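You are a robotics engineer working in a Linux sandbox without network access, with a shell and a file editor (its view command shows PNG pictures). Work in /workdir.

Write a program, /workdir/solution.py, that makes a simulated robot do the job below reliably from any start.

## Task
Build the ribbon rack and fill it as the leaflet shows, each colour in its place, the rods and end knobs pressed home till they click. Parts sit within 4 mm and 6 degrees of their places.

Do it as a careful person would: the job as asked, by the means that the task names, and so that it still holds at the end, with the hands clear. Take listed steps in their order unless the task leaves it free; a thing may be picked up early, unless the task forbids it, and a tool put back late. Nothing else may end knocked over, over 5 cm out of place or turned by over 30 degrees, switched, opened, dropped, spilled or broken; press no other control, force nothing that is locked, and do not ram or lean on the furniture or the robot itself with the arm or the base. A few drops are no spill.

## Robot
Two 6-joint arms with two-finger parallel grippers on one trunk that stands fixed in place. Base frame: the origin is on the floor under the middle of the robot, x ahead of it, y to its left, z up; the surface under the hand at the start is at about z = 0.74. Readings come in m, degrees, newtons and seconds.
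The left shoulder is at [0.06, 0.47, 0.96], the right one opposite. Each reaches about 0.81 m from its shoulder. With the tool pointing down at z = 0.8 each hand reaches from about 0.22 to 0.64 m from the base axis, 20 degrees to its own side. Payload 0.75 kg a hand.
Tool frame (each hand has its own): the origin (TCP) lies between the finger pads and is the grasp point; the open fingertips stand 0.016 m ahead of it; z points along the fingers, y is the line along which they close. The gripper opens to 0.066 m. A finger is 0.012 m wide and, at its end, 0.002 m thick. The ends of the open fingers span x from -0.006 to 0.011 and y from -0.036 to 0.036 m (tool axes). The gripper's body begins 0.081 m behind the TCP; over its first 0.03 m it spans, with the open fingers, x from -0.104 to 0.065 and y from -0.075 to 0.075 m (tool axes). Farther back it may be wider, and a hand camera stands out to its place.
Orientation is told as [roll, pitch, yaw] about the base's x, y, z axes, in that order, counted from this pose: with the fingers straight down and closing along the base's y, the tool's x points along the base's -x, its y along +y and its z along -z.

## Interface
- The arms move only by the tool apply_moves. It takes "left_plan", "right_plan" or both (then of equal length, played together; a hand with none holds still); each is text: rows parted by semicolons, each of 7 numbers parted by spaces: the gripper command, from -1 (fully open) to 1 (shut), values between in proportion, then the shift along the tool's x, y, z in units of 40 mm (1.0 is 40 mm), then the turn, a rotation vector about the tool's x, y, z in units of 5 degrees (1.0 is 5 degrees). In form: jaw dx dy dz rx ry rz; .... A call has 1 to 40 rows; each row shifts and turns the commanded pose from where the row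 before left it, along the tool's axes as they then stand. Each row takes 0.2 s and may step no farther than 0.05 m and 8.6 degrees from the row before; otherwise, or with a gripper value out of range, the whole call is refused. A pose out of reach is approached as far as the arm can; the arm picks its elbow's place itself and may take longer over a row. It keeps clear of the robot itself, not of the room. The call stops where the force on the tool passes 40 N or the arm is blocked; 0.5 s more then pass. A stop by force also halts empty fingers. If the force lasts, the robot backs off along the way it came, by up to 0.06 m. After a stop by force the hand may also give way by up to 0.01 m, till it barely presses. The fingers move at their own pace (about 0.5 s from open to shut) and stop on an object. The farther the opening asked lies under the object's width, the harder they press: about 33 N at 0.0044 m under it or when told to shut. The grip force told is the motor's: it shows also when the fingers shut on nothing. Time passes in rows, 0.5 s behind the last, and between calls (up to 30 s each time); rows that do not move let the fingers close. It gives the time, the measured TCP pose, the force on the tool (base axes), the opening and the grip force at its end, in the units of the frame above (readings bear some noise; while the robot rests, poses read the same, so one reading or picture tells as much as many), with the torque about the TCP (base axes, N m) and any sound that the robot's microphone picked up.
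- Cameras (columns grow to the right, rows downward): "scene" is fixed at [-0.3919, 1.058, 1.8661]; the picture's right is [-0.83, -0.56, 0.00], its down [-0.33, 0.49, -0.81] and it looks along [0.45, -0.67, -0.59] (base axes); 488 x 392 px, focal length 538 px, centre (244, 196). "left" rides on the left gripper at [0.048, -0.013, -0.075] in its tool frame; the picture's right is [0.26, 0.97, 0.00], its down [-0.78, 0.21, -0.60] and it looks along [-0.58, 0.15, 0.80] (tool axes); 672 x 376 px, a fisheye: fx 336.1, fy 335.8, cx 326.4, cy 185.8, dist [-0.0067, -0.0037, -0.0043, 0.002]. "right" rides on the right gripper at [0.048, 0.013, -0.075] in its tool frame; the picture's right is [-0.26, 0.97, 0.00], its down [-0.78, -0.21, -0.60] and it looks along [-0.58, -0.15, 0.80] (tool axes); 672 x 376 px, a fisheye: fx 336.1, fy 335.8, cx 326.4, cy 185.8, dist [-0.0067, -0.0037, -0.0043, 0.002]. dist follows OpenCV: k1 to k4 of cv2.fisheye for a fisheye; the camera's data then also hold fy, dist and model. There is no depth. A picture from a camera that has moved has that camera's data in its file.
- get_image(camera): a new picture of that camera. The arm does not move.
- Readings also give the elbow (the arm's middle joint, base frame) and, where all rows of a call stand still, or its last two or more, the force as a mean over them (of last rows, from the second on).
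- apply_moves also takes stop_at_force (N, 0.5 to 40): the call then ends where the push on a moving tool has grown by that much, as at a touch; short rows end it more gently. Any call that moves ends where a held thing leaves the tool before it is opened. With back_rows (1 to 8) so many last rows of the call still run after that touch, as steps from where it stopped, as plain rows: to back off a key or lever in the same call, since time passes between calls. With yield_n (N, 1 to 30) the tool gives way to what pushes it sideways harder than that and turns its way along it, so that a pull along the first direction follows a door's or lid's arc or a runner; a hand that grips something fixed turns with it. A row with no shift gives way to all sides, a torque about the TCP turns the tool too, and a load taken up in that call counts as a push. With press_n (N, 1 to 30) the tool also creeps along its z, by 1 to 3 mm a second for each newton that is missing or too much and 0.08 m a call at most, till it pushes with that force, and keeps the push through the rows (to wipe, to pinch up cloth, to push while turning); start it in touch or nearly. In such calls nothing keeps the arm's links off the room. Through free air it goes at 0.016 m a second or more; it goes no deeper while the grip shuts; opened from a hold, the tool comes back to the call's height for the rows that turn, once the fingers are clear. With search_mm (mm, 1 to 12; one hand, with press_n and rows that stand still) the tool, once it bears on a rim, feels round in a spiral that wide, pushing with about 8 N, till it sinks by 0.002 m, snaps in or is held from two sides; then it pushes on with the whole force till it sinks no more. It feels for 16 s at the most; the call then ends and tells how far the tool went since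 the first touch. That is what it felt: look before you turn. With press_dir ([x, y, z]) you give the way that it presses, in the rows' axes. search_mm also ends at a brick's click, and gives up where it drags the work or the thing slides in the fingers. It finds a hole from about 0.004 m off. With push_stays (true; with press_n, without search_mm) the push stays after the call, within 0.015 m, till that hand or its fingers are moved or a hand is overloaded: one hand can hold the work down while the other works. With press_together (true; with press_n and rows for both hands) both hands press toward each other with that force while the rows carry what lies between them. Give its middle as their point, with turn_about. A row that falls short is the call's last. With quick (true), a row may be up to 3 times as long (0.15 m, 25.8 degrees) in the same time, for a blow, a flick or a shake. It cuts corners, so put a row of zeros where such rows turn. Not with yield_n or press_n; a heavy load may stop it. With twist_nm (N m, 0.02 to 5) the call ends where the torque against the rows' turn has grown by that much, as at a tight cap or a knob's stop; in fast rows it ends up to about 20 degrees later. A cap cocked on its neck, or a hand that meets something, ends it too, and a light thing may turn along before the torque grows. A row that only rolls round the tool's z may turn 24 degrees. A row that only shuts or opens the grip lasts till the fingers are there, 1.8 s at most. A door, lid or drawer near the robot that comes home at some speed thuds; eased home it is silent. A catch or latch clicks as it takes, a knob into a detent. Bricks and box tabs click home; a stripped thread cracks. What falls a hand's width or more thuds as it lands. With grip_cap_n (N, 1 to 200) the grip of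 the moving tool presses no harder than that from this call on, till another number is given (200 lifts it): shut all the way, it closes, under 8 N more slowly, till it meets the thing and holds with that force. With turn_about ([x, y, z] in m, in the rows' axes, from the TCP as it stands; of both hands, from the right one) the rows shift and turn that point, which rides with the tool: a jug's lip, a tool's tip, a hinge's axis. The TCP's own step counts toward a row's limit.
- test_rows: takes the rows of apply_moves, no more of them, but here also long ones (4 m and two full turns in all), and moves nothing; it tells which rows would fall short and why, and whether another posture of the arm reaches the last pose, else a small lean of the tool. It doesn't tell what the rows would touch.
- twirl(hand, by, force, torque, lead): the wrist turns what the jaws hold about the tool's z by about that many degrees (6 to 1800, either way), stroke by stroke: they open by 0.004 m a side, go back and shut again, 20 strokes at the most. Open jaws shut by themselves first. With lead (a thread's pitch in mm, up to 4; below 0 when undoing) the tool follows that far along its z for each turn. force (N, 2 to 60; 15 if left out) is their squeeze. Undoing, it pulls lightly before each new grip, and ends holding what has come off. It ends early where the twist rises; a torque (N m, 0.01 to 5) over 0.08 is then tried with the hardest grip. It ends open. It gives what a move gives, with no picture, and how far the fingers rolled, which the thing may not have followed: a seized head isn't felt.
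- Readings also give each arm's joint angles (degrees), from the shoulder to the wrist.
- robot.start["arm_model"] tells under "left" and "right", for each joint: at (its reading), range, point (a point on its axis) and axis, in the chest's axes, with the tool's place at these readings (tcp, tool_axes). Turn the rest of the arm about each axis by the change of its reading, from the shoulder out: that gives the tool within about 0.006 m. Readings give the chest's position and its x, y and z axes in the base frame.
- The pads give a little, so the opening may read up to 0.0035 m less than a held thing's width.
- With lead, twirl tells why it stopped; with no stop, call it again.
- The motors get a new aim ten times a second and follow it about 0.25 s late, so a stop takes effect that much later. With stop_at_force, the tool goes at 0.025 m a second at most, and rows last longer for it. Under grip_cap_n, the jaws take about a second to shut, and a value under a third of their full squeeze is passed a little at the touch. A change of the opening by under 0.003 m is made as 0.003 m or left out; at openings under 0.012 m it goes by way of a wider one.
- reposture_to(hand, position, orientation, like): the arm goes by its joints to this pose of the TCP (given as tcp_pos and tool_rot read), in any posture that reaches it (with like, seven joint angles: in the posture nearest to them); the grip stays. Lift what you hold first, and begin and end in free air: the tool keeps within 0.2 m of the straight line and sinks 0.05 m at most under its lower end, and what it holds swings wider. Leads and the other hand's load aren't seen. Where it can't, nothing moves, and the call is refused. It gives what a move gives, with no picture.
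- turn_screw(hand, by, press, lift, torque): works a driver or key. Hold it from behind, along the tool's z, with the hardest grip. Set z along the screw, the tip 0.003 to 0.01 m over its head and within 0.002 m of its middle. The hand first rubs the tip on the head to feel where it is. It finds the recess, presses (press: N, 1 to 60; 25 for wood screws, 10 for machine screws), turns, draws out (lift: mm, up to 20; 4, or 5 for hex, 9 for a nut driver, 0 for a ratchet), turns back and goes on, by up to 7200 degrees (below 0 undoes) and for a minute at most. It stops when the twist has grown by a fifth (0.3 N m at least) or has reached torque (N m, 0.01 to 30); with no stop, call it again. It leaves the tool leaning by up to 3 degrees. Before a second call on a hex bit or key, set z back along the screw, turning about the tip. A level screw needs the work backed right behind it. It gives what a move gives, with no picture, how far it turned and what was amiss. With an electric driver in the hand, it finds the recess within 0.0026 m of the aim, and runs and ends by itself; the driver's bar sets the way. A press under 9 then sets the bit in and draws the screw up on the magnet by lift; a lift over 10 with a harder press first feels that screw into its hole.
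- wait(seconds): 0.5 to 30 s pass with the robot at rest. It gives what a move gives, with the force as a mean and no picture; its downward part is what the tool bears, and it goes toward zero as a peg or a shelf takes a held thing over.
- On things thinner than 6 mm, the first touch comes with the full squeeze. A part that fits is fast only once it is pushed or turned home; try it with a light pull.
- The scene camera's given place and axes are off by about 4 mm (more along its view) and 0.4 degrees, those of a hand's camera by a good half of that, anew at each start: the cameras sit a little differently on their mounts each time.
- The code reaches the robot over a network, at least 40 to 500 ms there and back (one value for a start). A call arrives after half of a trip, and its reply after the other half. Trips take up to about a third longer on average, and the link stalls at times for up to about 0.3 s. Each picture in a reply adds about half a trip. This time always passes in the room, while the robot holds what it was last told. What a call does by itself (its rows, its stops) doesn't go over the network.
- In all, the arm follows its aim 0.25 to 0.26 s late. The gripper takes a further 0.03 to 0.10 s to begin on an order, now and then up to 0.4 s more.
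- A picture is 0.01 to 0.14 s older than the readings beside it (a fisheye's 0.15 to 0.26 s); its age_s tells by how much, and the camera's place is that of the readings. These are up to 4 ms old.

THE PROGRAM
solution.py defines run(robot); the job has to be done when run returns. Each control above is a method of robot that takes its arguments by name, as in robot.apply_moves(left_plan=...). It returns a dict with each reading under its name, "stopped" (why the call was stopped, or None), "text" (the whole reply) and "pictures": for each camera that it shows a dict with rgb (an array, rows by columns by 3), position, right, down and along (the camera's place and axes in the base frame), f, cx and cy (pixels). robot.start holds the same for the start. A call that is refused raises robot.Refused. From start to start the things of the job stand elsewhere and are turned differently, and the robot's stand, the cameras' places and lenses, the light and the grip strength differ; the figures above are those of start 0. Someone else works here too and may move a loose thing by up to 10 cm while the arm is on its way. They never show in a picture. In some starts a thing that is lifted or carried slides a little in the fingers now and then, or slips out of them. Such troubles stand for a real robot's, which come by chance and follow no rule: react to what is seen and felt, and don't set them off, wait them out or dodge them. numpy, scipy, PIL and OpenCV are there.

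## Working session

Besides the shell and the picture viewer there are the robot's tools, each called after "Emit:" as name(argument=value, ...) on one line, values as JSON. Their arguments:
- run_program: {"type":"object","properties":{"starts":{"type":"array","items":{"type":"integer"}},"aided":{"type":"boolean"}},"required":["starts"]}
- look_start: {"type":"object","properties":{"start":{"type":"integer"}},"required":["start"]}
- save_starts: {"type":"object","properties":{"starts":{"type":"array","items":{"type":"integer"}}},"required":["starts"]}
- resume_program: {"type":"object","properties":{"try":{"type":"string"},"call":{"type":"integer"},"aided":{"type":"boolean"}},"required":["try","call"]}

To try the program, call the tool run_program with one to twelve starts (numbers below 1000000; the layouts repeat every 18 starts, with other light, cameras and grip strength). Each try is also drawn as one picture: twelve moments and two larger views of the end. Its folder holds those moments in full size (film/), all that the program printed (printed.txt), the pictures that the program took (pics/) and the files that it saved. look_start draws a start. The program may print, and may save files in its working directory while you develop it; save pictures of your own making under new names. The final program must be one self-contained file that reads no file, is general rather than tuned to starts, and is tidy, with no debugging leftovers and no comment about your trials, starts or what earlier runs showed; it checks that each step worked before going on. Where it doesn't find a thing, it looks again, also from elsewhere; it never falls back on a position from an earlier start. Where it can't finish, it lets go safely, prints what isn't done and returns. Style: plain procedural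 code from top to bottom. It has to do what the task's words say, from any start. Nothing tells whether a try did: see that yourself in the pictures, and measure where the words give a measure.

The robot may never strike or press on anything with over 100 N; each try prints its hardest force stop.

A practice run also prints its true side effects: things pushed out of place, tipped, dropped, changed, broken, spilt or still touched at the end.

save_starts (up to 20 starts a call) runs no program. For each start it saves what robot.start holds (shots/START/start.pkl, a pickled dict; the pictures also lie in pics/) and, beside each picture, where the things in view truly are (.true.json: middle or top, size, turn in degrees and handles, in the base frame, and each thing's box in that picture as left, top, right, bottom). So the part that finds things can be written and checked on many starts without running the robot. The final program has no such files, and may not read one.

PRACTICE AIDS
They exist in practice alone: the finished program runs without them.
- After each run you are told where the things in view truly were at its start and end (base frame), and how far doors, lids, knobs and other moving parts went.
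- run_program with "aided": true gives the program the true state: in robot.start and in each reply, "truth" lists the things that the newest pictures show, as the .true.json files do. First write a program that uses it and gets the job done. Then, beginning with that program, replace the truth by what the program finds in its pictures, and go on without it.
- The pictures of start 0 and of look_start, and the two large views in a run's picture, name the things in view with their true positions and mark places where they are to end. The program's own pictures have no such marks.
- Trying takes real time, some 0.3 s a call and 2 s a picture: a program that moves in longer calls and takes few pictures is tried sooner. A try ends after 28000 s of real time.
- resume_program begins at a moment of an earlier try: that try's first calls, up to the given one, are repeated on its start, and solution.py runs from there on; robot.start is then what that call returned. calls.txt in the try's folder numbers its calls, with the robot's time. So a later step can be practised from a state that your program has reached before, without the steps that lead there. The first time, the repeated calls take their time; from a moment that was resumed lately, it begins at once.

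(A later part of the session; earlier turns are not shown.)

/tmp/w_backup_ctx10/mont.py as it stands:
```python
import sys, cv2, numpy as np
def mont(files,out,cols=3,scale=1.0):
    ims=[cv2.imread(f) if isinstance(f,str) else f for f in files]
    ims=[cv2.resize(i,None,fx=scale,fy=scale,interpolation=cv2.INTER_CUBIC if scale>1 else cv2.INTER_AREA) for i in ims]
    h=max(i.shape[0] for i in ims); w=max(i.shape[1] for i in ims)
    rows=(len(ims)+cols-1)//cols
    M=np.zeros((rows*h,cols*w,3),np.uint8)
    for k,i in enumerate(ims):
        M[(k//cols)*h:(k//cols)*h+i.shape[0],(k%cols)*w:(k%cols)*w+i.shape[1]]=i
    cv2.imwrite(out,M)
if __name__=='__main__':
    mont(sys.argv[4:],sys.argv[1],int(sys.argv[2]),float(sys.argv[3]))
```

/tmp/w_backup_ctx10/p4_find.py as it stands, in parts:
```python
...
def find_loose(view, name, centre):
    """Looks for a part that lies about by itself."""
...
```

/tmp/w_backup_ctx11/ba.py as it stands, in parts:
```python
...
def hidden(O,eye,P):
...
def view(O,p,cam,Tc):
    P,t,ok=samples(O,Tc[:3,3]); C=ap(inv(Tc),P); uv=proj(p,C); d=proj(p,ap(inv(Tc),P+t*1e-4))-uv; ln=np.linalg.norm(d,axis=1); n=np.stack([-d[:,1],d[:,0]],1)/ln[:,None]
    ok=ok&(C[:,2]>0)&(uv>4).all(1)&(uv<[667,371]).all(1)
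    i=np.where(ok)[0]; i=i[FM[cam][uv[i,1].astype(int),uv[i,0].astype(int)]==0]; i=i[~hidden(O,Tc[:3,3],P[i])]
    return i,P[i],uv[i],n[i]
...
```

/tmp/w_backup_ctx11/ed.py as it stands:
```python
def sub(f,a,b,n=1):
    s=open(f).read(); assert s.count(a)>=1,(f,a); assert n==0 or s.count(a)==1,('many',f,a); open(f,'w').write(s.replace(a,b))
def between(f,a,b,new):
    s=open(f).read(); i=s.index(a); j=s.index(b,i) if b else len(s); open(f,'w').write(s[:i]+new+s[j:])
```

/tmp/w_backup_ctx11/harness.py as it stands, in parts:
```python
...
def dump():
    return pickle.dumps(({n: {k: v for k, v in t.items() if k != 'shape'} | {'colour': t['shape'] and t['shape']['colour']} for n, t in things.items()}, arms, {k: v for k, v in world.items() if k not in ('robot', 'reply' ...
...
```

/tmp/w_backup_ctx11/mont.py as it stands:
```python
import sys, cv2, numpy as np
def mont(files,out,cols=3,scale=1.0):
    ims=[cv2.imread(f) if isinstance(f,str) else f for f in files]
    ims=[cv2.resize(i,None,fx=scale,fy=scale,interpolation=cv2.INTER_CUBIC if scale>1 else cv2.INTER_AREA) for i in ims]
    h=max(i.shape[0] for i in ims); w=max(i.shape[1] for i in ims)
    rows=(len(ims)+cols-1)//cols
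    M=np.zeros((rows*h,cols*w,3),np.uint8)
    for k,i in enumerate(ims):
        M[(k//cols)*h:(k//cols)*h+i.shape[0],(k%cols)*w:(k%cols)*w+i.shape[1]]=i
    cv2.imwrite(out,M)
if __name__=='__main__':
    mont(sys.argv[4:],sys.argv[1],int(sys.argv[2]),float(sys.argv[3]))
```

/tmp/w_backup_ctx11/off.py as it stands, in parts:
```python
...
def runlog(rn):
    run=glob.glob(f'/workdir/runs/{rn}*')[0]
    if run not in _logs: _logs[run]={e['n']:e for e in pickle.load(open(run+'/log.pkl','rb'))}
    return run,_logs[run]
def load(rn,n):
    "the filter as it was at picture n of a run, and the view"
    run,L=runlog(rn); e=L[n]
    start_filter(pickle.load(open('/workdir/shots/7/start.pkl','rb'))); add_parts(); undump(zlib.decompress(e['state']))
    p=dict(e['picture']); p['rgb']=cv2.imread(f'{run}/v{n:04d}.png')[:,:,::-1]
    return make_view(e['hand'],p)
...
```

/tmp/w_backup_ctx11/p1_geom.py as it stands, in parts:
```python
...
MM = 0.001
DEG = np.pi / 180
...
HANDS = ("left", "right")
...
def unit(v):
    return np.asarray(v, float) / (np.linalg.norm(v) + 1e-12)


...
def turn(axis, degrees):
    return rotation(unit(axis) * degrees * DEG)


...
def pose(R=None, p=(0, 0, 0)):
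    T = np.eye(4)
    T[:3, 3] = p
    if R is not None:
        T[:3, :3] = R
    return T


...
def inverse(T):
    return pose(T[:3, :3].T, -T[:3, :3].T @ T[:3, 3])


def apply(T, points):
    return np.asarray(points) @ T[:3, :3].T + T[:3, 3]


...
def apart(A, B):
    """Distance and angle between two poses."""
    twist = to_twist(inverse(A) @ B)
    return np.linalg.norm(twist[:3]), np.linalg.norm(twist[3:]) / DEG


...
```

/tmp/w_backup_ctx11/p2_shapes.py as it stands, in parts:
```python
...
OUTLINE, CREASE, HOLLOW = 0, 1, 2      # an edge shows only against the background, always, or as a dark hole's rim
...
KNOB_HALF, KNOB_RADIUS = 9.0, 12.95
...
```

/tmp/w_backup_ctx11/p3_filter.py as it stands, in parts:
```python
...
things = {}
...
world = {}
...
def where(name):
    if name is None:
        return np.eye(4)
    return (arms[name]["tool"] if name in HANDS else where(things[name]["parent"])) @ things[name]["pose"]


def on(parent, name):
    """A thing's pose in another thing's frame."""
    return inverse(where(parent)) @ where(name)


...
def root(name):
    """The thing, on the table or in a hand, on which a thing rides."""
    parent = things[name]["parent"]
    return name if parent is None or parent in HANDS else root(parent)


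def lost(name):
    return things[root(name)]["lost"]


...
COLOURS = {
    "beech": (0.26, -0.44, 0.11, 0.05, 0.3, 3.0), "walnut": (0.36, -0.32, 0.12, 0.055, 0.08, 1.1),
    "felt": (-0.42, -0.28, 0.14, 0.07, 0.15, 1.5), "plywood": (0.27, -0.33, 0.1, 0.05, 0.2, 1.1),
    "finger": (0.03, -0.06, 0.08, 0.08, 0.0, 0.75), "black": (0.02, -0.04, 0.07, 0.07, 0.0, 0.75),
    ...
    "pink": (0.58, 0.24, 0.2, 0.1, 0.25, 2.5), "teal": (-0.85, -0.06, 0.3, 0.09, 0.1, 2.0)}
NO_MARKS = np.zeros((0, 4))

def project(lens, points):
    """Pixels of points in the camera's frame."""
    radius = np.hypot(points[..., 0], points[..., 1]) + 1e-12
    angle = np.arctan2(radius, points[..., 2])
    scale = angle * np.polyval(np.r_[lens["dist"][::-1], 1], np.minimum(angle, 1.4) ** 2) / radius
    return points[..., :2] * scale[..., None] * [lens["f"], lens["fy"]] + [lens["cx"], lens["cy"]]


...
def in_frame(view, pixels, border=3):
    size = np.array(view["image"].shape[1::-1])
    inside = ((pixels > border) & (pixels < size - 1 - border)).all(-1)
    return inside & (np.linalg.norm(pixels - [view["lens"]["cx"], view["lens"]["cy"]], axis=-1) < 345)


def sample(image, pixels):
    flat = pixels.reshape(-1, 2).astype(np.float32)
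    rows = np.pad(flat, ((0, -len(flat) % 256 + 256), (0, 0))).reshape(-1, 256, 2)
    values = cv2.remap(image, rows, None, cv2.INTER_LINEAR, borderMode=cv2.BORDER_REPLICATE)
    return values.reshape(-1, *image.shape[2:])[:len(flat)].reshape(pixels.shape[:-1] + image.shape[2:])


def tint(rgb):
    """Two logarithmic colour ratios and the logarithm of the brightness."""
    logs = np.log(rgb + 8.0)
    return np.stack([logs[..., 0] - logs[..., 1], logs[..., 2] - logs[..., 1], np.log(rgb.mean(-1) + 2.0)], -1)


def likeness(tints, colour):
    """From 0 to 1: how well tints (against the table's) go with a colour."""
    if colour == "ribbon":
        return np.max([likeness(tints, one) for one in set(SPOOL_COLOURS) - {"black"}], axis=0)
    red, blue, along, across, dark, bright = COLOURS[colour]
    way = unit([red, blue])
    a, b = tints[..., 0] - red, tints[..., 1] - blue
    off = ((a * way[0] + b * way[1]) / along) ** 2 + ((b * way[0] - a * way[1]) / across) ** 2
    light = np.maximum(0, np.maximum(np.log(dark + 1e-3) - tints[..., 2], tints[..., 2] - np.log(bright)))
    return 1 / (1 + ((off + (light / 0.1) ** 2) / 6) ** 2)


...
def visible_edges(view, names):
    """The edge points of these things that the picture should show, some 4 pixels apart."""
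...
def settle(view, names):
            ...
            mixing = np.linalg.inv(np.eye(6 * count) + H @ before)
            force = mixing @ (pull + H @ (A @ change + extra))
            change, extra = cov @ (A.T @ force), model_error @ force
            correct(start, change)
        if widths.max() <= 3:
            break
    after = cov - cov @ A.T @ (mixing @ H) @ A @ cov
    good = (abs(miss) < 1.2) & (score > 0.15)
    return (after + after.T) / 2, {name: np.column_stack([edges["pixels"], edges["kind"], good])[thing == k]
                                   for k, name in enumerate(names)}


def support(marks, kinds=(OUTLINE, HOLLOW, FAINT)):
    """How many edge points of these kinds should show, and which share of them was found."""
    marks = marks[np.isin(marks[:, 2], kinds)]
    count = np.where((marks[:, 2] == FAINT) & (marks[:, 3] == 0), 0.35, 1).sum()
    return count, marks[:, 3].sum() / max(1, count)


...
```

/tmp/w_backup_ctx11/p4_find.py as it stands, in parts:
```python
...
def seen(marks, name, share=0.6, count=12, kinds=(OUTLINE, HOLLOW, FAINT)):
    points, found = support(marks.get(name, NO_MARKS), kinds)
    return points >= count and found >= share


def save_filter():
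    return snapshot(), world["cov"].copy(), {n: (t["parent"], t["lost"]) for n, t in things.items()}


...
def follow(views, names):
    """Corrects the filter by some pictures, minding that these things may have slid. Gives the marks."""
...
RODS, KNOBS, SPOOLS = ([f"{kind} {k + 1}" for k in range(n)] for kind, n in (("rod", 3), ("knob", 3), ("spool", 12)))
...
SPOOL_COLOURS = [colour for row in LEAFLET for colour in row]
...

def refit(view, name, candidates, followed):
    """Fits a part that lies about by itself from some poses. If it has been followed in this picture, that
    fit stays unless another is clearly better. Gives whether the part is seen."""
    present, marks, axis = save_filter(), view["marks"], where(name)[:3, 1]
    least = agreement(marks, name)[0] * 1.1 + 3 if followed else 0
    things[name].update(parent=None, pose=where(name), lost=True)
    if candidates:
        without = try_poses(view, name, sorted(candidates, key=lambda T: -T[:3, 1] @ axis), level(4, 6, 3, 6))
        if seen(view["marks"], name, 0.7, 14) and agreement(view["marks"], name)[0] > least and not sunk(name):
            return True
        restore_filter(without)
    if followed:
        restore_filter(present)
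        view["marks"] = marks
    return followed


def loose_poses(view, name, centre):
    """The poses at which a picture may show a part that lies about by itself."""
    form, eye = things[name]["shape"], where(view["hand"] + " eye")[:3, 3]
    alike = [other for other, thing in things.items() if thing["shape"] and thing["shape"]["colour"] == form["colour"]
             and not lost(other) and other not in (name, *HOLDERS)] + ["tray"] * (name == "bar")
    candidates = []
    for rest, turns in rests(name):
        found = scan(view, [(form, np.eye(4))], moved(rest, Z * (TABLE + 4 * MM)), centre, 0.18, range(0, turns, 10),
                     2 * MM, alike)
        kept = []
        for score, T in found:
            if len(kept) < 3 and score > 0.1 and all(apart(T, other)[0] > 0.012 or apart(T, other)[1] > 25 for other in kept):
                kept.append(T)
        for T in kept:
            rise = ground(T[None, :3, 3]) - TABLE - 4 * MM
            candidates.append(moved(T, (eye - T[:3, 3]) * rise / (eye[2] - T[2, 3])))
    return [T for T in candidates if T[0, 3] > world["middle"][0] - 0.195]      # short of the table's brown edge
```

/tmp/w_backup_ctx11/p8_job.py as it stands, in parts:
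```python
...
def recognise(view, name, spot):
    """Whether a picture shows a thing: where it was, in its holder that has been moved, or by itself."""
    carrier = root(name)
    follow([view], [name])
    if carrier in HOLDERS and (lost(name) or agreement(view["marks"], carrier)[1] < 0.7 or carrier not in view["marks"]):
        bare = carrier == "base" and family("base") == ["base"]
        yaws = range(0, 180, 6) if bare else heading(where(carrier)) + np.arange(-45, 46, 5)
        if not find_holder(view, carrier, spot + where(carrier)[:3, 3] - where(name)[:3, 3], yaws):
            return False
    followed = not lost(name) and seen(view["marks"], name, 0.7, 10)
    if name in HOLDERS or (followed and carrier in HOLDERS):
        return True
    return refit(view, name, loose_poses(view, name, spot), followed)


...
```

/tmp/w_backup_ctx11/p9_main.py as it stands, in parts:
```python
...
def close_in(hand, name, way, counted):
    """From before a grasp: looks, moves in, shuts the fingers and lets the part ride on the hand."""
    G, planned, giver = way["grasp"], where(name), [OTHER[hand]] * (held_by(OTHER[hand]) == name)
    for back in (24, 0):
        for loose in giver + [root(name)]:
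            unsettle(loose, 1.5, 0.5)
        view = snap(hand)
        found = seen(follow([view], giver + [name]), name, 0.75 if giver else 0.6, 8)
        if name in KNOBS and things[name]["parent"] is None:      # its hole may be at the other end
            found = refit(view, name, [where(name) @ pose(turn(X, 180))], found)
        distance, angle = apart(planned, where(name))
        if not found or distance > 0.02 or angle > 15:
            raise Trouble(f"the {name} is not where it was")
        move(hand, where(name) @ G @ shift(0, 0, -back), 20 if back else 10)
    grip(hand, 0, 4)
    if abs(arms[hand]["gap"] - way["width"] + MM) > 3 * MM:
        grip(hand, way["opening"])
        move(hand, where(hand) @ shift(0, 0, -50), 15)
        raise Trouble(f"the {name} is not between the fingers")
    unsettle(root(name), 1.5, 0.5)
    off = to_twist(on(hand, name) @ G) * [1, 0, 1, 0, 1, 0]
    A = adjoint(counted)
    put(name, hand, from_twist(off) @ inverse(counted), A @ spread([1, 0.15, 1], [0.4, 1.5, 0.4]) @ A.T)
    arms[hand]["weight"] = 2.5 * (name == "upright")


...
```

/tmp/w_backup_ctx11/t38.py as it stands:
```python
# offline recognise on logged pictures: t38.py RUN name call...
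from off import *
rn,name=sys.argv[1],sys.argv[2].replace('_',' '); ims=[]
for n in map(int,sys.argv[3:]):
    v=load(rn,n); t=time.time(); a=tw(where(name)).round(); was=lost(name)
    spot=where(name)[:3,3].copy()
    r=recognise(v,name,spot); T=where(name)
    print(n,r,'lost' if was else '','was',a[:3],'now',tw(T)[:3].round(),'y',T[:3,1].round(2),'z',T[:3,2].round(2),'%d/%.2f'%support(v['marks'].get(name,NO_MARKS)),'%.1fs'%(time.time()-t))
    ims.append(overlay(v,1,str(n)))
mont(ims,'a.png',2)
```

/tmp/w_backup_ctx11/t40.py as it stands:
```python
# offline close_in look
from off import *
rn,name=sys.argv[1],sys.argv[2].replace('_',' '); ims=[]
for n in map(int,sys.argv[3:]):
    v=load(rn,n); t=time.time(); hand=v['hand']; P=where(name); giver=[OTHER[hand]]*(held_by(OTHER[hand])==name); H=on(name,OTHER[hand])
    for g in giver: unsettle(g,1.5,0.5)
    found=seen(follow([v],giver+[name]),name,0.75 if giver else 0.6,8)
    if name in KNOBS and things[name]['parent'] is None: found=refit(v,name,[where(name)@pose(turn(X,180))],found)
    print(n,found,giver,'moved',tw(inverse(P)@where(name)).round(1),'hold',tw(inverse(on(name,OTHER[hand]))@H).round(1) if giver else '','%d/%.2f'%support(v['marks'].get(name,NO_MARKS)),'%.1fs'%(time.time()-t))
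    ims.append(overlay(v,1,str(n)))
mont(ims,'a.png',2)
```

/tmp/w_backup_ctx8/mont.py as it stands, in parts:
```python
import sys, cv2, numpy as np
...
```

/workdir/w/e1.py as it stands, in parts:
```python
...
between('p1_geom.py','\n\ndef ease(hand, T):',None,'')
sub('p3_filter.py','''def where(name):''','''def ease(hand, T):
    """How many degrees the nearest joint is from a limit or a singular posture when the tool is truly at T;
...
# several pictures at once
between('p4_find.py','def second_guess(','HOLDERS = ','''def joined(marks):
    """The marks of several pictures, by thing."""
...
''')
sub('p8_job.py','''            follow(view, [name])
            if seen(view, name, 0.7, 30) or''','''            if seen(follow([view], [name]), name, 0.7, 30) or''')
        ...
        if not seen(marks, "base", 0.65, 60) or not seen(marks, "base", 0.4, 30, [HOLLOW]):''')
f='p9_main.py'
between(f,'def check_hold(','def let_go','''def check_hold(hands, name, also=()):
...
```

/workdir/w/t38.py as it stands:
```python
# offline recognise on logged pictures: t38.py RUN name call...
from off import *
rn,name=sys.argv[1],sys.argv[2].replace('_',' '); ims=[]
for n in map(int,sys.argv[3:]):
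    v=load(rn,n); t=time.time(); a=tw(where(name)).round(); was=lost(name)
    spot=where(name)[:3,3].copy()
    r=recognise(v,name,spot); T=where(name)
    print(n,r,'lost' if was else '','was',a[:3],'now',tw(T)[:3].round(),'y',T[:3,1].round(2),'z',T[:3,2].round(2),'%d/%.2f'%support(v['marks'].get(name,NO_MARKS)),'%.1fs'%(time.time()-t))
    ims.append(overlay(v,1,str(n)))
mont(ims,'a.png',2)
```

View /workdir/w/a.png

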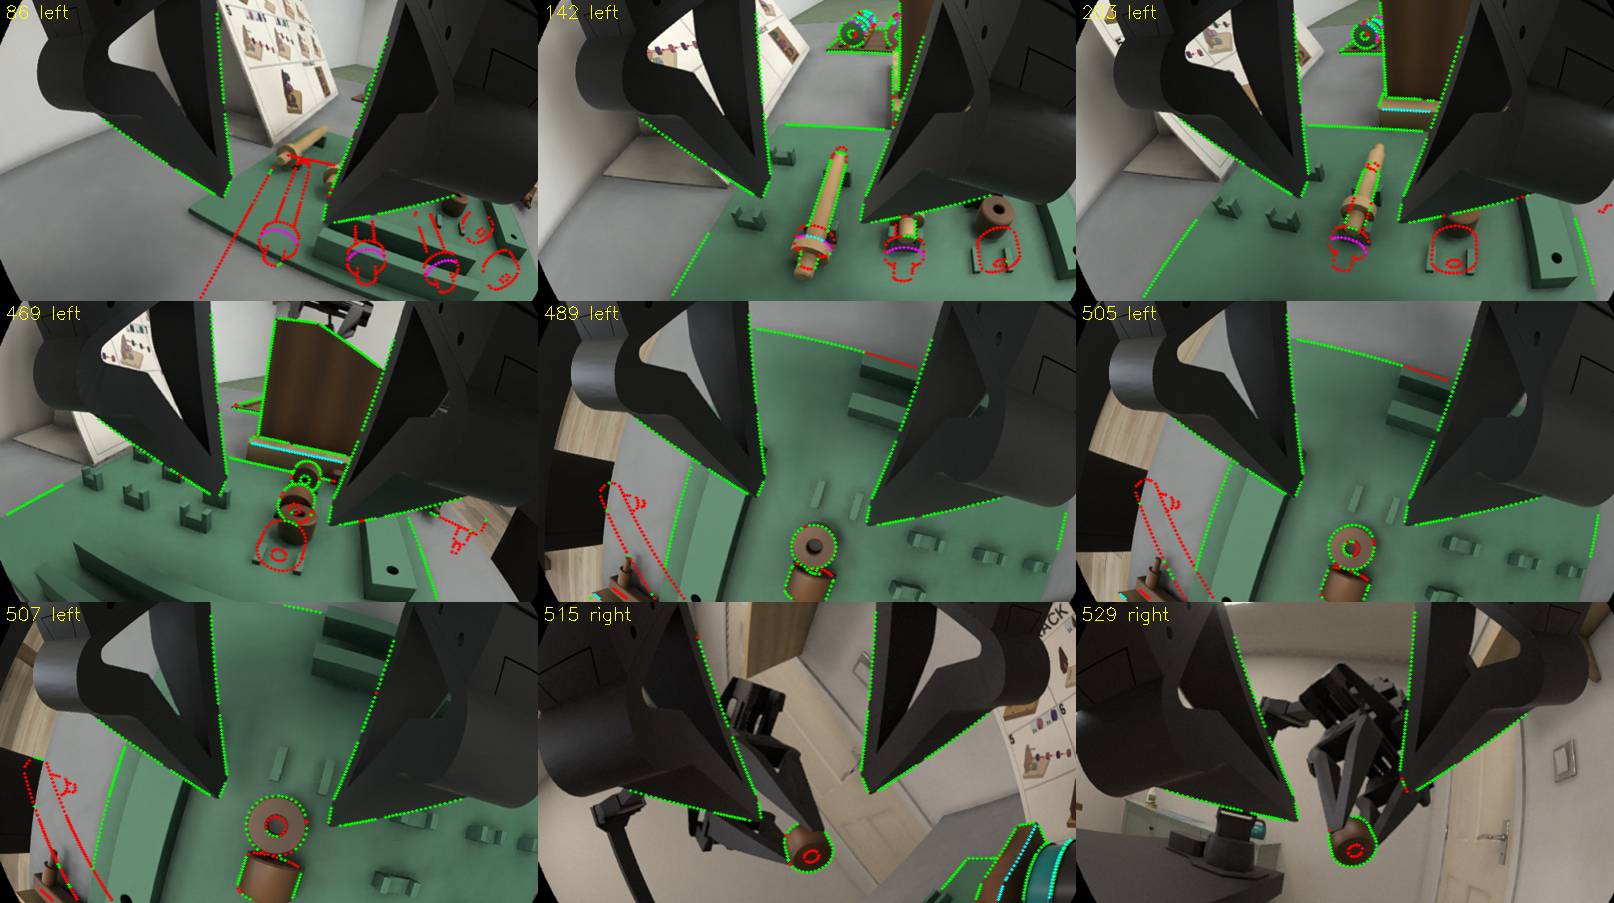

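```bash
cd /workdir/w; cat z2.py | head -20; python3 - <<'EOF'
import cv2,glob,numpy as np
from mont import mont
run=glob.glob('/workdir/runs/029_start267*')[0]
def crop(n,x,y,s=60):
    im=cv2.rotate(cv2.imread(f'{run}/v{n:04d}.png'),cv2.ROTATE_180); return cv2.resize(im[y-s//2:y+s//2,x-s//2:x+s//2],(360,360),interpolation=cv2.INTER_CUBIC)
mont([crop(489,345,307,80),crop(507,346,279,90),crop(469,372,275,80),crop(515,338,305,80)],'a.png',4)
EOF
```

```text
"""z2.py RUN scale call:x,y,w,h[:gain] .. : raw crops above, with marks below -> a.png"""
import sys,glob,pickle,cv2,numpy as np
from mont import mont
run=glob.glob(f'/workdir/runs/{sys.argv[1]}*')[0]; L={e['n']:e for e in pickle.load(open(run+'/log.pkl','rb'))}
sc=float(sys.argv[2]); ims=[[],[]]
for a in sys.argv[3:]:
  for mk in (0,1):
    p=a.split(':'); n=int(p[0]); x,y,w,h=map(int,p[1].split(',')); g=float(p[2]) if len(p)>2 else 1
    im=cv2.resize(np.clip(cv2.imread(f'{run}/v{n:04d}.png')*g,0,255).astype(np.uint8),None,fx=sc,fy=sc,interpolation=cv2.INTER_CUBIC)
    for m in L[n].get('marks',{}).values() if mk else ():
        for u0,u1,k,gd in m[:,:4]: cv2.circle(im,(int((u0+.5)*sc*8-4),int((u1+.5)*sc*8-4)),12,((0,255,0) if k!=1 else (255,255,0)) if gd else ((0,0,255) if k!=1 else (255,0,255)),-1,cv2.LINE_AA,3)
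    im=cv2.rotate(im,cv2.ROTATE_180)[int(y*sc):int((y+h)*sc),int(x*sc):int((x+w)*sc)]; ims[mk].append(np.ascontiguousarray(im))
mont(ims[0]+ims[1],'/workdir/w/a.png',len(ims[0]),1)
```

View /workdir/w/a.png

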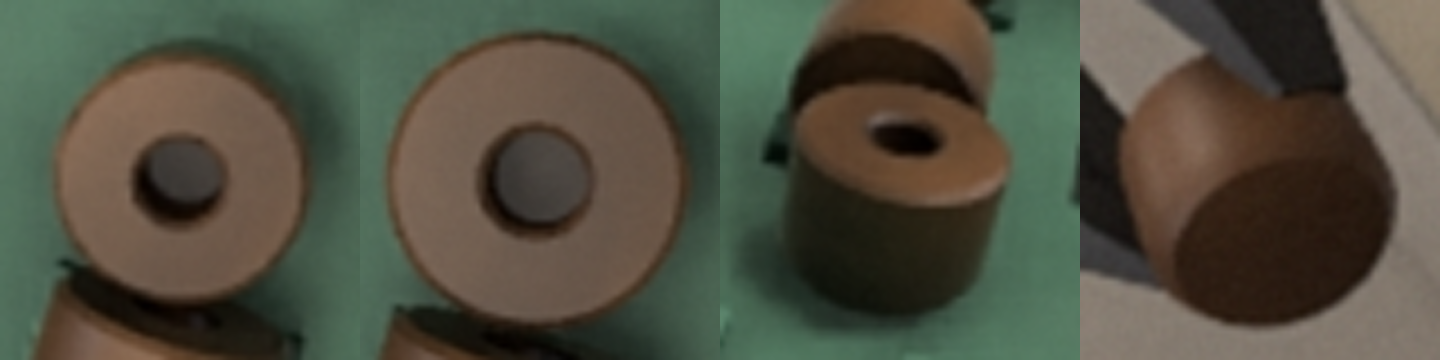

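```bash
cd /workdir/w; cat > t45.py <<'EOF'
from off import *
def hole_depth(view,name):
    T=on(view['hand']+' eye',name); eye=inverse(T)[:3,3]; side=np.sign(eye[1])
    a=np.arange(12)*30*DEG; radii=np.array([1,2,3,3.6,4.2,4.8,7,8.5])
    local=np.stack(np.broadcast_arrays(np.cos(a)[:,None]*radii,side*KNOB_HALF,np.sin(a)[:,None]*radii),-1)*MM
    pts=apply(T,local.reshape(-1,3)); px=project(view['lens'],pts)
    others=[o for o,t in things.items() if t['shape'] and not lost(o) and o not in (name,view['hand'])]
    if hidden(view['hand'],pts,others).any() or not in_frame(view,px).all() or sample(view['fingers'],px).max()>0.5: return None
    b=sample(view['image'],px).mean(1).reshape(12,-1)+5
    face=b[:,-2:].mean(1)
    return side,abs(unit(eye-Y*side*KNOB_HALF*MM)[1]),np.linalg.norm(eye),np.median(b[:,:-2].min(1)/face),face.mean()
rows=[]
for pat in sys.argv[2:]:
  for run in sorted(glob.glob(f'/workdir/runs/{pat}*')):
    rn=run.split('/')[-1]; _,L=runlog(rn)
    for n,e in L.items():
        if e['name']!='get_image': continue
        ks=[k for k in KNOBS if seen(e.get('marks',{}),k,0.6,14)]
        if not ks or (n%3 and not set(ks)&set(e.get('names',()))): continue
        v=load(rn,n); follow([v],e.get('names',[]))
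        for k in ks:
            r=hole_depth(v,k) if seen(v['marks'],k,0.6,14) and not lost(k) else None
            if r: rows.append((rn,n,k,things[k]['parent'])+r)
pickle.dump(rows,open(sys.argv[1],'wb'))
EOF
(python3 t45.py h1.pkl 029_start25 029_start26 & python3 t45.py h2.pkl 029_start27 029_start28; wait); python3 - <<'EOF'
import pickle,numpy as np
R=pickle.load(open('/workdir/w/h1.pkl','rb'))+pickle.load(open('/workdir/w/h2.pkl','rb'))
for side in (1,-1):
  for lo,hi in ((0.15,.3),(.3,.45),(.45,.7),(.7,1.01)):
    for d0,d1 in ((0,.18),(.18,.28),(.28,.5)):
        x=[r[7] for r in R if r[4]==side and lo<=r[5]<hi and d0<=r[6]<d1 and r[3] is not None and '267' not in r[0]]
        if x: print(side,lo,d0,len(x),np.percentile(x,[0,5,50,95,100]).round(2))
for r in R:
    if r[3] is None or ('267' in r[0] and r[1]>500 and r[3]!='mat'): print(r[0][-3:],r[1],r[2],r[3],np.round(r[4:],2))
EOF
```

```text
1 0.15 0 13 [0.29 0.45 0.63 0.8  0.8 ]
1 0.15 0.18 15 [0.29 0.33 0.51 0.78 0.83]
1 0.15 0.28 24 [0.41 0.42 0.56 0.76 0.77]
1 0.3 0 7 [0.19 0.2  0.41 0.54 0.55]
1 0.3 0.18 4 [0.27 0.28 0.34 0.37 0.37]
1 0.3 0.28 6 [0.29 0.29 0.33 0.52 0.55]
1 0.45 0 19 [0.2  0.22 0.26 0.33 0.37]
1 0.45 0.18 12 [0.28 0.29 0.33 0.45 0.45]
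1 0.45 0.28 8 [0.24 0.25 0.37 0.83 0.9 ]
1 0.7 0 28 [0.18 0.2  0.28 0.34 0.41]
1 0.7 0.18 12 [0.23 0.24 0.33 0.39 0.4 ]
-1 0.15 0.18 2 [0.96 0.96 0.97 0.97 0.97]
-1 0.15 0.28 8 [0.82 0.82 0.89 0.94 0.95]
-1 0.3 0.18 5 [0.93 0.93 0.95 0.99 0.99]
-1 0.3 0.28 57 [0.79 0.81 0.92 0.97 1.  ]
-1 0.45 0 37 [0.9  0.93 0.97 1.02 1.06]
-1 0.45 0.18 27 [0.93 0.95 0.98 1.   1.01]
-1 0.45 0.28 197 [0.85 0.89 0.96 1.03 1.07]
-1 0.7 0 83 [0.89 0.92 0.97 1.06 1.09]
-1 0.7 0.18 25 [0.91 0.93 0.97 1.03 1.07]
-1 0.7 0.28 106 [0.86 0.91 0.99 1.07 1.08]
267 485 knob 1 None [ 1.    0.84  0.2   0.17 78.11]
267 489 knob 1 None [  1.     0.97   0.16   0.36 102.13]
267 503 knob 1 None [-1.    0.79  0.2   0.17 77.13]
267 505 knob 1 None [-1.    0.98  0.16  0.41 99.8 ]
267 507 knob 1 None [-1.    0.99  0.13  0.43 97.96]
267 515 knob 1 left [ 1.    0.76  0.16  0.97 35.08]
267 529 knob 1 left [ 1.    0.76  0.16  0.97 35.14]
267 543 knob 1 left [ 1.    0.75  0.16  0.96 35.93]
267 559 knob 1 left [ 1.    0.76  0.16  0.94 33.73]
```

```bash
cd /workdir/w; python3 - <<'EOF'
from ed import *
sub('p3_filter.py','''    return (after + after.T) / 2, {name: np.column_stack([edges["pixels"], edges["kind"], good])[thing == k]
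                                   for k, name in enumerate(names)}''','''    marks = np.column_stack([edges["pixels"], edges["kind"], good])
    counted = (edges["kind"] != HOLLOW) | ~np.isin(names, KNOBS)[thing]      # a knob's hole is judged apart
    return (after + after.T) / 2, {name: marks[counted & (thing == k)] for k, name in enumerate(names)}''')
sub('p4_find.py','''def loose_poses(''','''def tell_ends(view, name):
    """Turns a knob's pose end for end if the face in view lacks the hole that it should have, or the other way round."""
    hand, thing = view["hand"], things[name]
    T = on(hand + " eye", name)
    eye = inverse(T)[:3, 3]
    spokes = apply(T, np.array([Y * np.sign(eye[1]) * KNOB_HALF + turn(Y, angle) @ X * radius for angle in range(0, 360, 30)
                                for radius in (1, 2, 3, 3.6, 4.2, 4.8, 7, 8.5)]) * MM)
    pixels = project(view["lens"], spokes)
    others = [other for other in things if things[other]["shape"] and not lost(other) and other not in (name, hand)]
    if (abs(unit(eye)[1]) < 0.36 or np.linalg.norm(eye) > 0.28 or not in_frame(view, pixels).all()
            or hidden(hand, spokes, others).any()):
        return
    light = sample(view["image"], pixels).mean(1).reshape(12, -1) + 5
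    if (np.median(light[:, :-2].min(1) / light[:, -2:].mean(1)) < 0.7) != (eye[1] > 0):
        thing["pose"] = thing["pose"] @ pose(turn(X, 180))
        signs = np.array([1, -1, -1, 1, -1, -1])
        world["cov"][thing["at"], :] *= signs[:, None]
        world["cov"][:, thing["at"]] *= signs


def loose_poses(''')
sub('p4_find.py','''def refit(view, name, candidates, followed):
    """Fits a part that lies about by itself from some poses. If it has been followed in this picture, that
    fit stays unless another is clearly better. Gives whether the part is seen."""
    present, marks, axis = save_filter(), view["marks"], where(name)[:3, 1]
''','''def find_loose(view, name, centre, followed):
    """Looks for a part that lies about by itself. If it has been followed in this picture, that fit stays
    unless another is clearly better."""
    present, marks, axis = save_filter(), view["marks"], where(name)[:3, 1]
    candidates = loose_poses(view, name, centre)
''')
s=open('p4_find.py').read(); i=s.index('def find_loose('); j=s.index('def tell_ends('); k=s.index('def loose_poses(')
s=s[:i]+s[k:]+'\n\n'+s[i:j]+s[j:k].rstrip()+'\n'; open('p4_find.py','w').write(s)
sub('p8_job.py','''    return refit(view, name, loose_poses(view, name, spot), followed)
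''','''    found = find_loose(view, name, spot, followed)
    if found and name in KNOBS:
        tell_ends(view, name)
    return found
''')
sub('p9_main.py','''        if name in KNOBS and things[name]["parent"] is None:      # its hole may be at the other end
            found = refit(view, name, [where(name) @ pose(turn(X, 180))], found)
''','''        if found and name in KNOBS:
            tell_ends(view, name)
''')
sub('t40.py',"    if name in KNOBS and things[name]['parent'] is None: found=refit(v,name,[where(name)@pose(turn(X,180))],found)","    if name in KNOBS and found: tell_ends(v,name)")
EOF
python3 t40.py 028_start267 knob_2 498 500; python3 t40.py 029_start267 knob_1 489 505 507 515 529; python3 t38.py 029_start267 knob_1 477 479 481 483 485 487 501 503;  python3 t38.py 028_start267 knob_2 492 494 496
```

```text
498 True [] moved [ -0.5  -0.7   0.2 179.7   3.1   0.3] hold  42/1.00 0.1s
500 True [] moved [  0.   -0.2  -0.1 179.7   2.    0.1] hold  42/0.86 0.1s
489 True [] moved [-0.7  0.1  0.4  0.6  0.   0. ] hold  34/0.71 0.7s
505 True [] moved [ -0.7   0.2   0.2 178.    0.5  -3.7] hold  32/0.95 0.2s
507 True [] moved [   0.2    0.1    0.4 -179.9    0.4    0.4] hold  34/1.00 0.2s
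515 True ['left'] moved [ -0.2   0.4   0.2 178.7   0.8  -0.1] hold [   5.6    0.1   28.4   -0.4 -178.8    0.6] 35/0.94 0.1s
529 True ['left'] moved [ -0.1   1.2  -0.6 179.4  -0.4   0. ] hold [   6.1    0.1   27.7   -0.6 -179.4    1. ] 36/0.97 0.1s
477 True  was [442. 135. 759.] now [293.   9. 750.] y [-0.01  0.01 -1.  ] z [0.   1.   0.01] 19/0.74 1.9s
479 True  was [293.   9. 750.] now [442. 107. 753.] y [0.03 0.04 1.  ] z [ 0.   -1.    0.04] 28/0.96 2.1s
481 False  was [442. 106. 753.] now [442. 106. 753.] y [-0.08  0.01  1.  ] z [ 0.   -1.    0.01] 14/0.61 1.7s
483 True lost was [442. 106. 753.] now [439. 106. 755.] y [-0.03  0.    1.  ] z [-0. -1.  0.] 22/0.95 1.2s
485 True  was [439. 106. 755.] now [439.  97. 759.] y [ 0.13 -0.99 -0.1 ] z [-0.02  0.1  -0.99] 29/0.78 1.8s
487 True lost was [437. 106. 758.] now [438. 106. 757.] y [-0.05  0.01  1.  ] z [-0.   -1.    0.01] 38/0.92 0.8s
501 True  was [437. 105. 757.] now [437. 105. 757.] y [ 0.08  0.11 -0.99] z [-0.01  0.99  0.11] 22/0.95 1.2s
503 False  was [437. 105. 757.] now [437. 105. 757.] y [ 0.07  0.1  -0.99] z [-0.01  0.99  0.1 ] 32/0.65 1.6s
492 False  was [417. 140. 759.] now [416. 141. 759.] y [-0.19  0.98 -0.  ] z [-0.  0.  1.] 25/0.56 0.9s
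494 True lost was [416. 141. 759.] now [412. 170. 759.] y [ 0.08 -0.99  0.06] z [-0.    0.06  1.  ] 24/1.00 1.3s
496 True  was [412. 171. 759.] now [411. 171. 759.] y [-0.08  1.   -0.04] z [ 0.   -0.04 -1.  ] 36/0.78 1.3s
```

View /workdir/w/a.png

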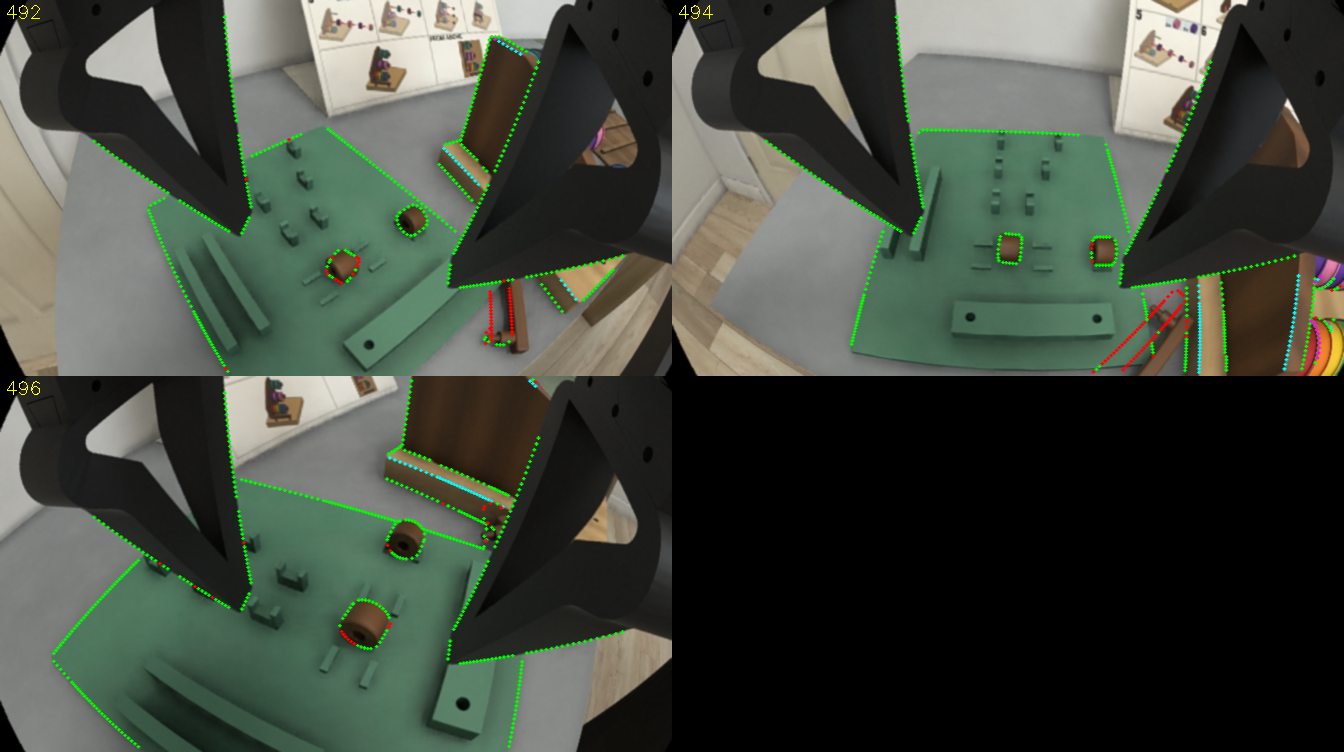

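```bash
cd /workdir/w; cat > t46.py <<'EOF'
from off import *
I,O=[],[]
for pat in sys.argv[1:]:
  for run in sorted(glob.glob(f'/workdir/runs/{pat}*')):
    rn=run.split('/')[-1]; _,L=runlog(rn); c=0
    for n,e in L.items():
        if e['name']!='get_image' or e['hand']!='left': continue
        ks=[k for k in KNOBS+['bar'] if seen(e.get('marks',{}),k,0.6,24)]
        if not ks or n%3: continue
        v=load(rn,n); follow([v],e.get('names',[]))
        ks=[k for k in ks if not lost(k) and root(k) in ('mat',k) and things[k]['parent'] not in HANDS and seen(v['marks'],k,0.6,24)]
        if not ks: continue
        E=visible_edges(v,ks); m=E['kind']==OUTLINE
        I.append(tint(sample(v['image'],E['pixels'][m]-2.5*E['normals'][m]))-v['white']); O.append(tint(sample(v['image'],E['pixels'][m]+2.5*E['normals'][m]))-v['white'])
I,O=np.vstack(I),np.vstack(O); pickle.dump((I,O),open('tints.pkl','wb'))
l=likeness(I,'walnut'); print(len(I),(l<0.3).mean(),(l<0.15).mean())
for lo,hi in ((0,.12),(.12,.2),(.2,.3),(.3,.45),(.45,.7),(.7,2)):
    for nm,T in (('in',I),('out',O)):
        m=(np.exp(T[:,2])>lo)&(np.exp(T[:,2])<=hi); 
        if m.sum()>5: print(nm,lo,m.sum(),'r',np.percentile(T[m,0],[5,25,50,75,95]),'b',np.percentile(T[m,1],[5,50,95]),'poor %.2f'%(likeness(T[m],'walnut')<0.3).mean())
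EOF
python3 t46.py 029_start267 029_start25 029_start27 029_start283
```

```text
5140 0.15525291828793775 0.07684824902723736
in 0 42 r [-0.17 -0.09  0.01  0.11  0.16] b [-0.43 -0.32 -0.13] poor 0.81
out 0 12 r [-0.31 -0.27 -0.25 -0.12  0.06] b [-0.3  -0.26 -0.02] poor 1.00
in 0.12 365 r [-0.08  0.03  0.09  0.15  0.24] b [-0.41 -0.33 -0.21] poor 0.77
out 0.12 77 r [-0.36 -0.3  -0.26  0.03  0.17] b [-0.31 -0.22 -0.06] poor 0.83
in 0.2 954 r [0.02 0.11 0.16 0.2  0.26] b [-0.4  -0.33 -0.23] poor 0.42
out 0.2 219 r [-0.37 -0.31 -0.27 -0.18  0.04] b [-0.28 -0.21 -0.02] poor 1.00
in 0.3 1407 r [0.12 0.22 0.25 0.29 0.33] b [-0.39 -0.32 -0.24] poor 0.05
out 0.3 1033 r [-0.34 -0.31 -0.28 -0.22  0.01] b [-0.24 -0.19 -0.14] poor 0.99
in 0.45 2221 r [0.22 0.28 0.3  0.32 0.33] b [-0.37 -0.32 -0.22] poor 0.01
out 0.45 2444 r [-0.33 -0.31 -0.29 -0.27 -0.  ] b [-0.2  -0.18 -0.03] poor 1.00
in 0.7 151 r [0.17 0.22 0.25 0.3  0.32] b [-0.31 -0.24 -0.13] poor 0.00
out 0.7 1355 r [-0.34 -0.32 -0.3  -0.25  0.01] b [-0.2  -0.18  0.01] poor 0.99
```

```bash
cd /workdir/w; cat > t47.py <<'EOF'
# shares of walnut parts on a sample of logged pictures
from off import *
out={}
for pat in sys.argv[2:]:
  for run in sorted(glob.glob(f'/workdir/runs/{pat}*')):
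    rn=run.split('/')[-1]; _,L=runlog(rn)
    for n,e in L.items():
        if e['name']!='get_image' or not e.get('names') or e['names'][-1] in SPOOLS or e['names'][0] in SPOOLS or n<30 or n%3==0: continue
        v=load(rn,n); follow([v],e['names'])
        for k in KNOBS+['bar','upright']:
            if k in v['marks'] and support(v['marks'][k])[0]>=14: out[rn,n,k]=(things[k]['parent'],support(v['marks'][k])[1],on(v['hand'],k))
pickle.dump(out,open(sys.argv[1],'wb'))
EOF
cp p3_filter.py /tmp/p3_old.py; python3 t47.py w0.pkl 029_start252 029_start274 029_start283 &
sleep 3; python3 - <<'EOF'
from ed import *
sub('p3_filter.py','''    "beech": (0.26, -0.44, 0.11, 0.05, 0.3, 3.0), "walnut": (0.36, -0.32, 0.12, 0.055, 0.08, 1.1),
''','''    "lit walnut": (0.36, -0.32, 0.12, 0.055, 0.08, 1.1), "shaded walnut": (0.12, -0.34, 0.06, 0.08, 0.05, 0.33),
    "beech": (0.26, -0.44, 0.11, 0.05, 0.3, 3.0),
''')
sub('p3_filter.py','''    if colour == "ribbon":
        return np.max([likeness(tints, one) for one in set(SPOOL_COLOURS) - {"black"}], axis=0)
''','''    if colour in BLENDS:
        return np.max([likeness(tints, one) for one in BLENDS[colour]], axis=0)
''')
sub('p3_filter.py','''NO_MARKS =''','''BLENDS = {"walnut": ("lit walnut", "shaded walnut"),
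          "ribbon": ("red", "orange", "yellow", "green", "blue", "purple", "pink", "teal")}
NO_MARKS =''')
EOF
python3 t47.py w1.pkl 029_start252 029_start274 029_start283; wait; python3 - <<'EOF'
from off import *
A,B=[pickle.load(open(f'w{k}.pkl','rb')) for k in (0,1)]
for kind in ('knob','bar','upright'):
  for grp,f in (('mat/loose',lambda p:p in('mat',None)),('hand',lambda p:p in HANDS),('rack',lambda p:p not in ('mat',None)+tuple(HANDS))):
    K=[k for k in A if k in B and k[2].startswith(kind) and f(A[k][0])]
    if K: print(kind,grp,len(K),np.percentile([A[k][1] for k in K],[0,5,25,50]),np.percentile([B[k][1] for k in K],[0,5,25,50]),'moved',np.percentile([apart(A[k][2],B[k][2])[0]*1e3 for k in K],[50,95,100]))
EOF
python3 t38.py 028_start267 knob_2 492 494 496; python3 t38.py 029_start267 knob_1 477 479 481 483 485 487 501 503
```

```text
knob mat/loose 150 [0.46 0.62 0.85 0.94] [0.56 0.77 0.95 1.  ] moved [0.08 0.35 0.46]
knob hand 62 [0.71 0.84 0.9  0.96] [0.71 0.85 0.92 0.96] moved [0.   0.04 1.87]
knob rack 59 [0.42 0.5  0.88 0.93] [0.42 0.5  0.87 0.93] moved [0.   0.02 0.04]
bar mat/loose 98 [0.03 0.05 0.46 0.94] [0.03 0.05 0.6  0.97] moved [0.04 0.18 2.21]
bar hand 29 [0.83 0.84 0.9  0.94] [0.83 0.85 0.9  0.94] moved [0.01 0.05 0.05]
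bar rack 6 [0.95 0.96 0.99 0.99] [0.95 0.96 0.99 0.99] moved [0.   0.02 0.03]
upright mat/loose 6 [1. 1. 1. 1.] [1. 1. 1. 1.] moved [0. 0. 0.]
upright hand 15 [0.91 0.92 0.97 0.98] [0.91 0.92 0.97 0.98] moved [0.   0.02 0.02]
upright rack 265 [0.6  0.92 0.96 0.99] [0.6  0.92 0.96 0.99] moved [0.   0.04 0.27]
492 False  was [417. 140. 759.] now [416. 141. 759.] y [-0.19  0.98 -0.  ] z [-0.  0.  1.] 22/0.68 1.1s
494 True lost was [416. 141. 759.] now [412. 170. 759.] y [ 0.09 -0.99  0.07] z [-0.    0.07  1.  ] 24/1.00 1.3s
496 True  was [412. 171. 759.] now [412. 171. 759.] y [-0.1   1.   -0.01] z [-0.   -0.01 -1.  ] 36/1.00 0.9s
477 True  was [442. 135. 759.] now [437. 104. 755.] y [-0.04  0.02  1.  ] z [-0.   -1.    0.02] 22/1.00 1.9s
479 False  was [293.   9. 750.] now [293.   9. 750.] y [-0.01  0.01 -1.  ] z [0.   1.   0.01] 35/0.57 2.4s
481 False  was [442. 106. 753.] now [442. 106. 753.] y [-0.08  0.01  1.  ] z [ 0.   -1.    0.01] 22/0.59 1.9s
483 True lost was [442. 106. 753.] now [439. 105. 755.] y [-0.04  0.01  1.  ] z [ 0.   -1.    0.01] 22/0.91 1.4s
485 True  was [439. 106. 755.] now [437. 106. 758.] y [-0.03  0.05  1.  ] z [-0.   -1.    0.05] 38/0.89 1.3s
487 True lost was [437. 106. 758.] now [438. 105. 757.] y [-0.05  0.01  1.  ] z [-0.   -1.    0.01] 38/0.97 0.8s
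501 True  was [437. 105. 757.] now [437. 105. 757.] y [ 0.08  0.11 -0.99] z [-0.01  0.99  0.11] 22/0.95 1.2s
503 True  was [437. 105. 757.] now [437. 105. 757.] y [-0.06 -0.1   0.99] z [ 0.01 -0.99 -0.1 ] 40/0.90 1.0s
```

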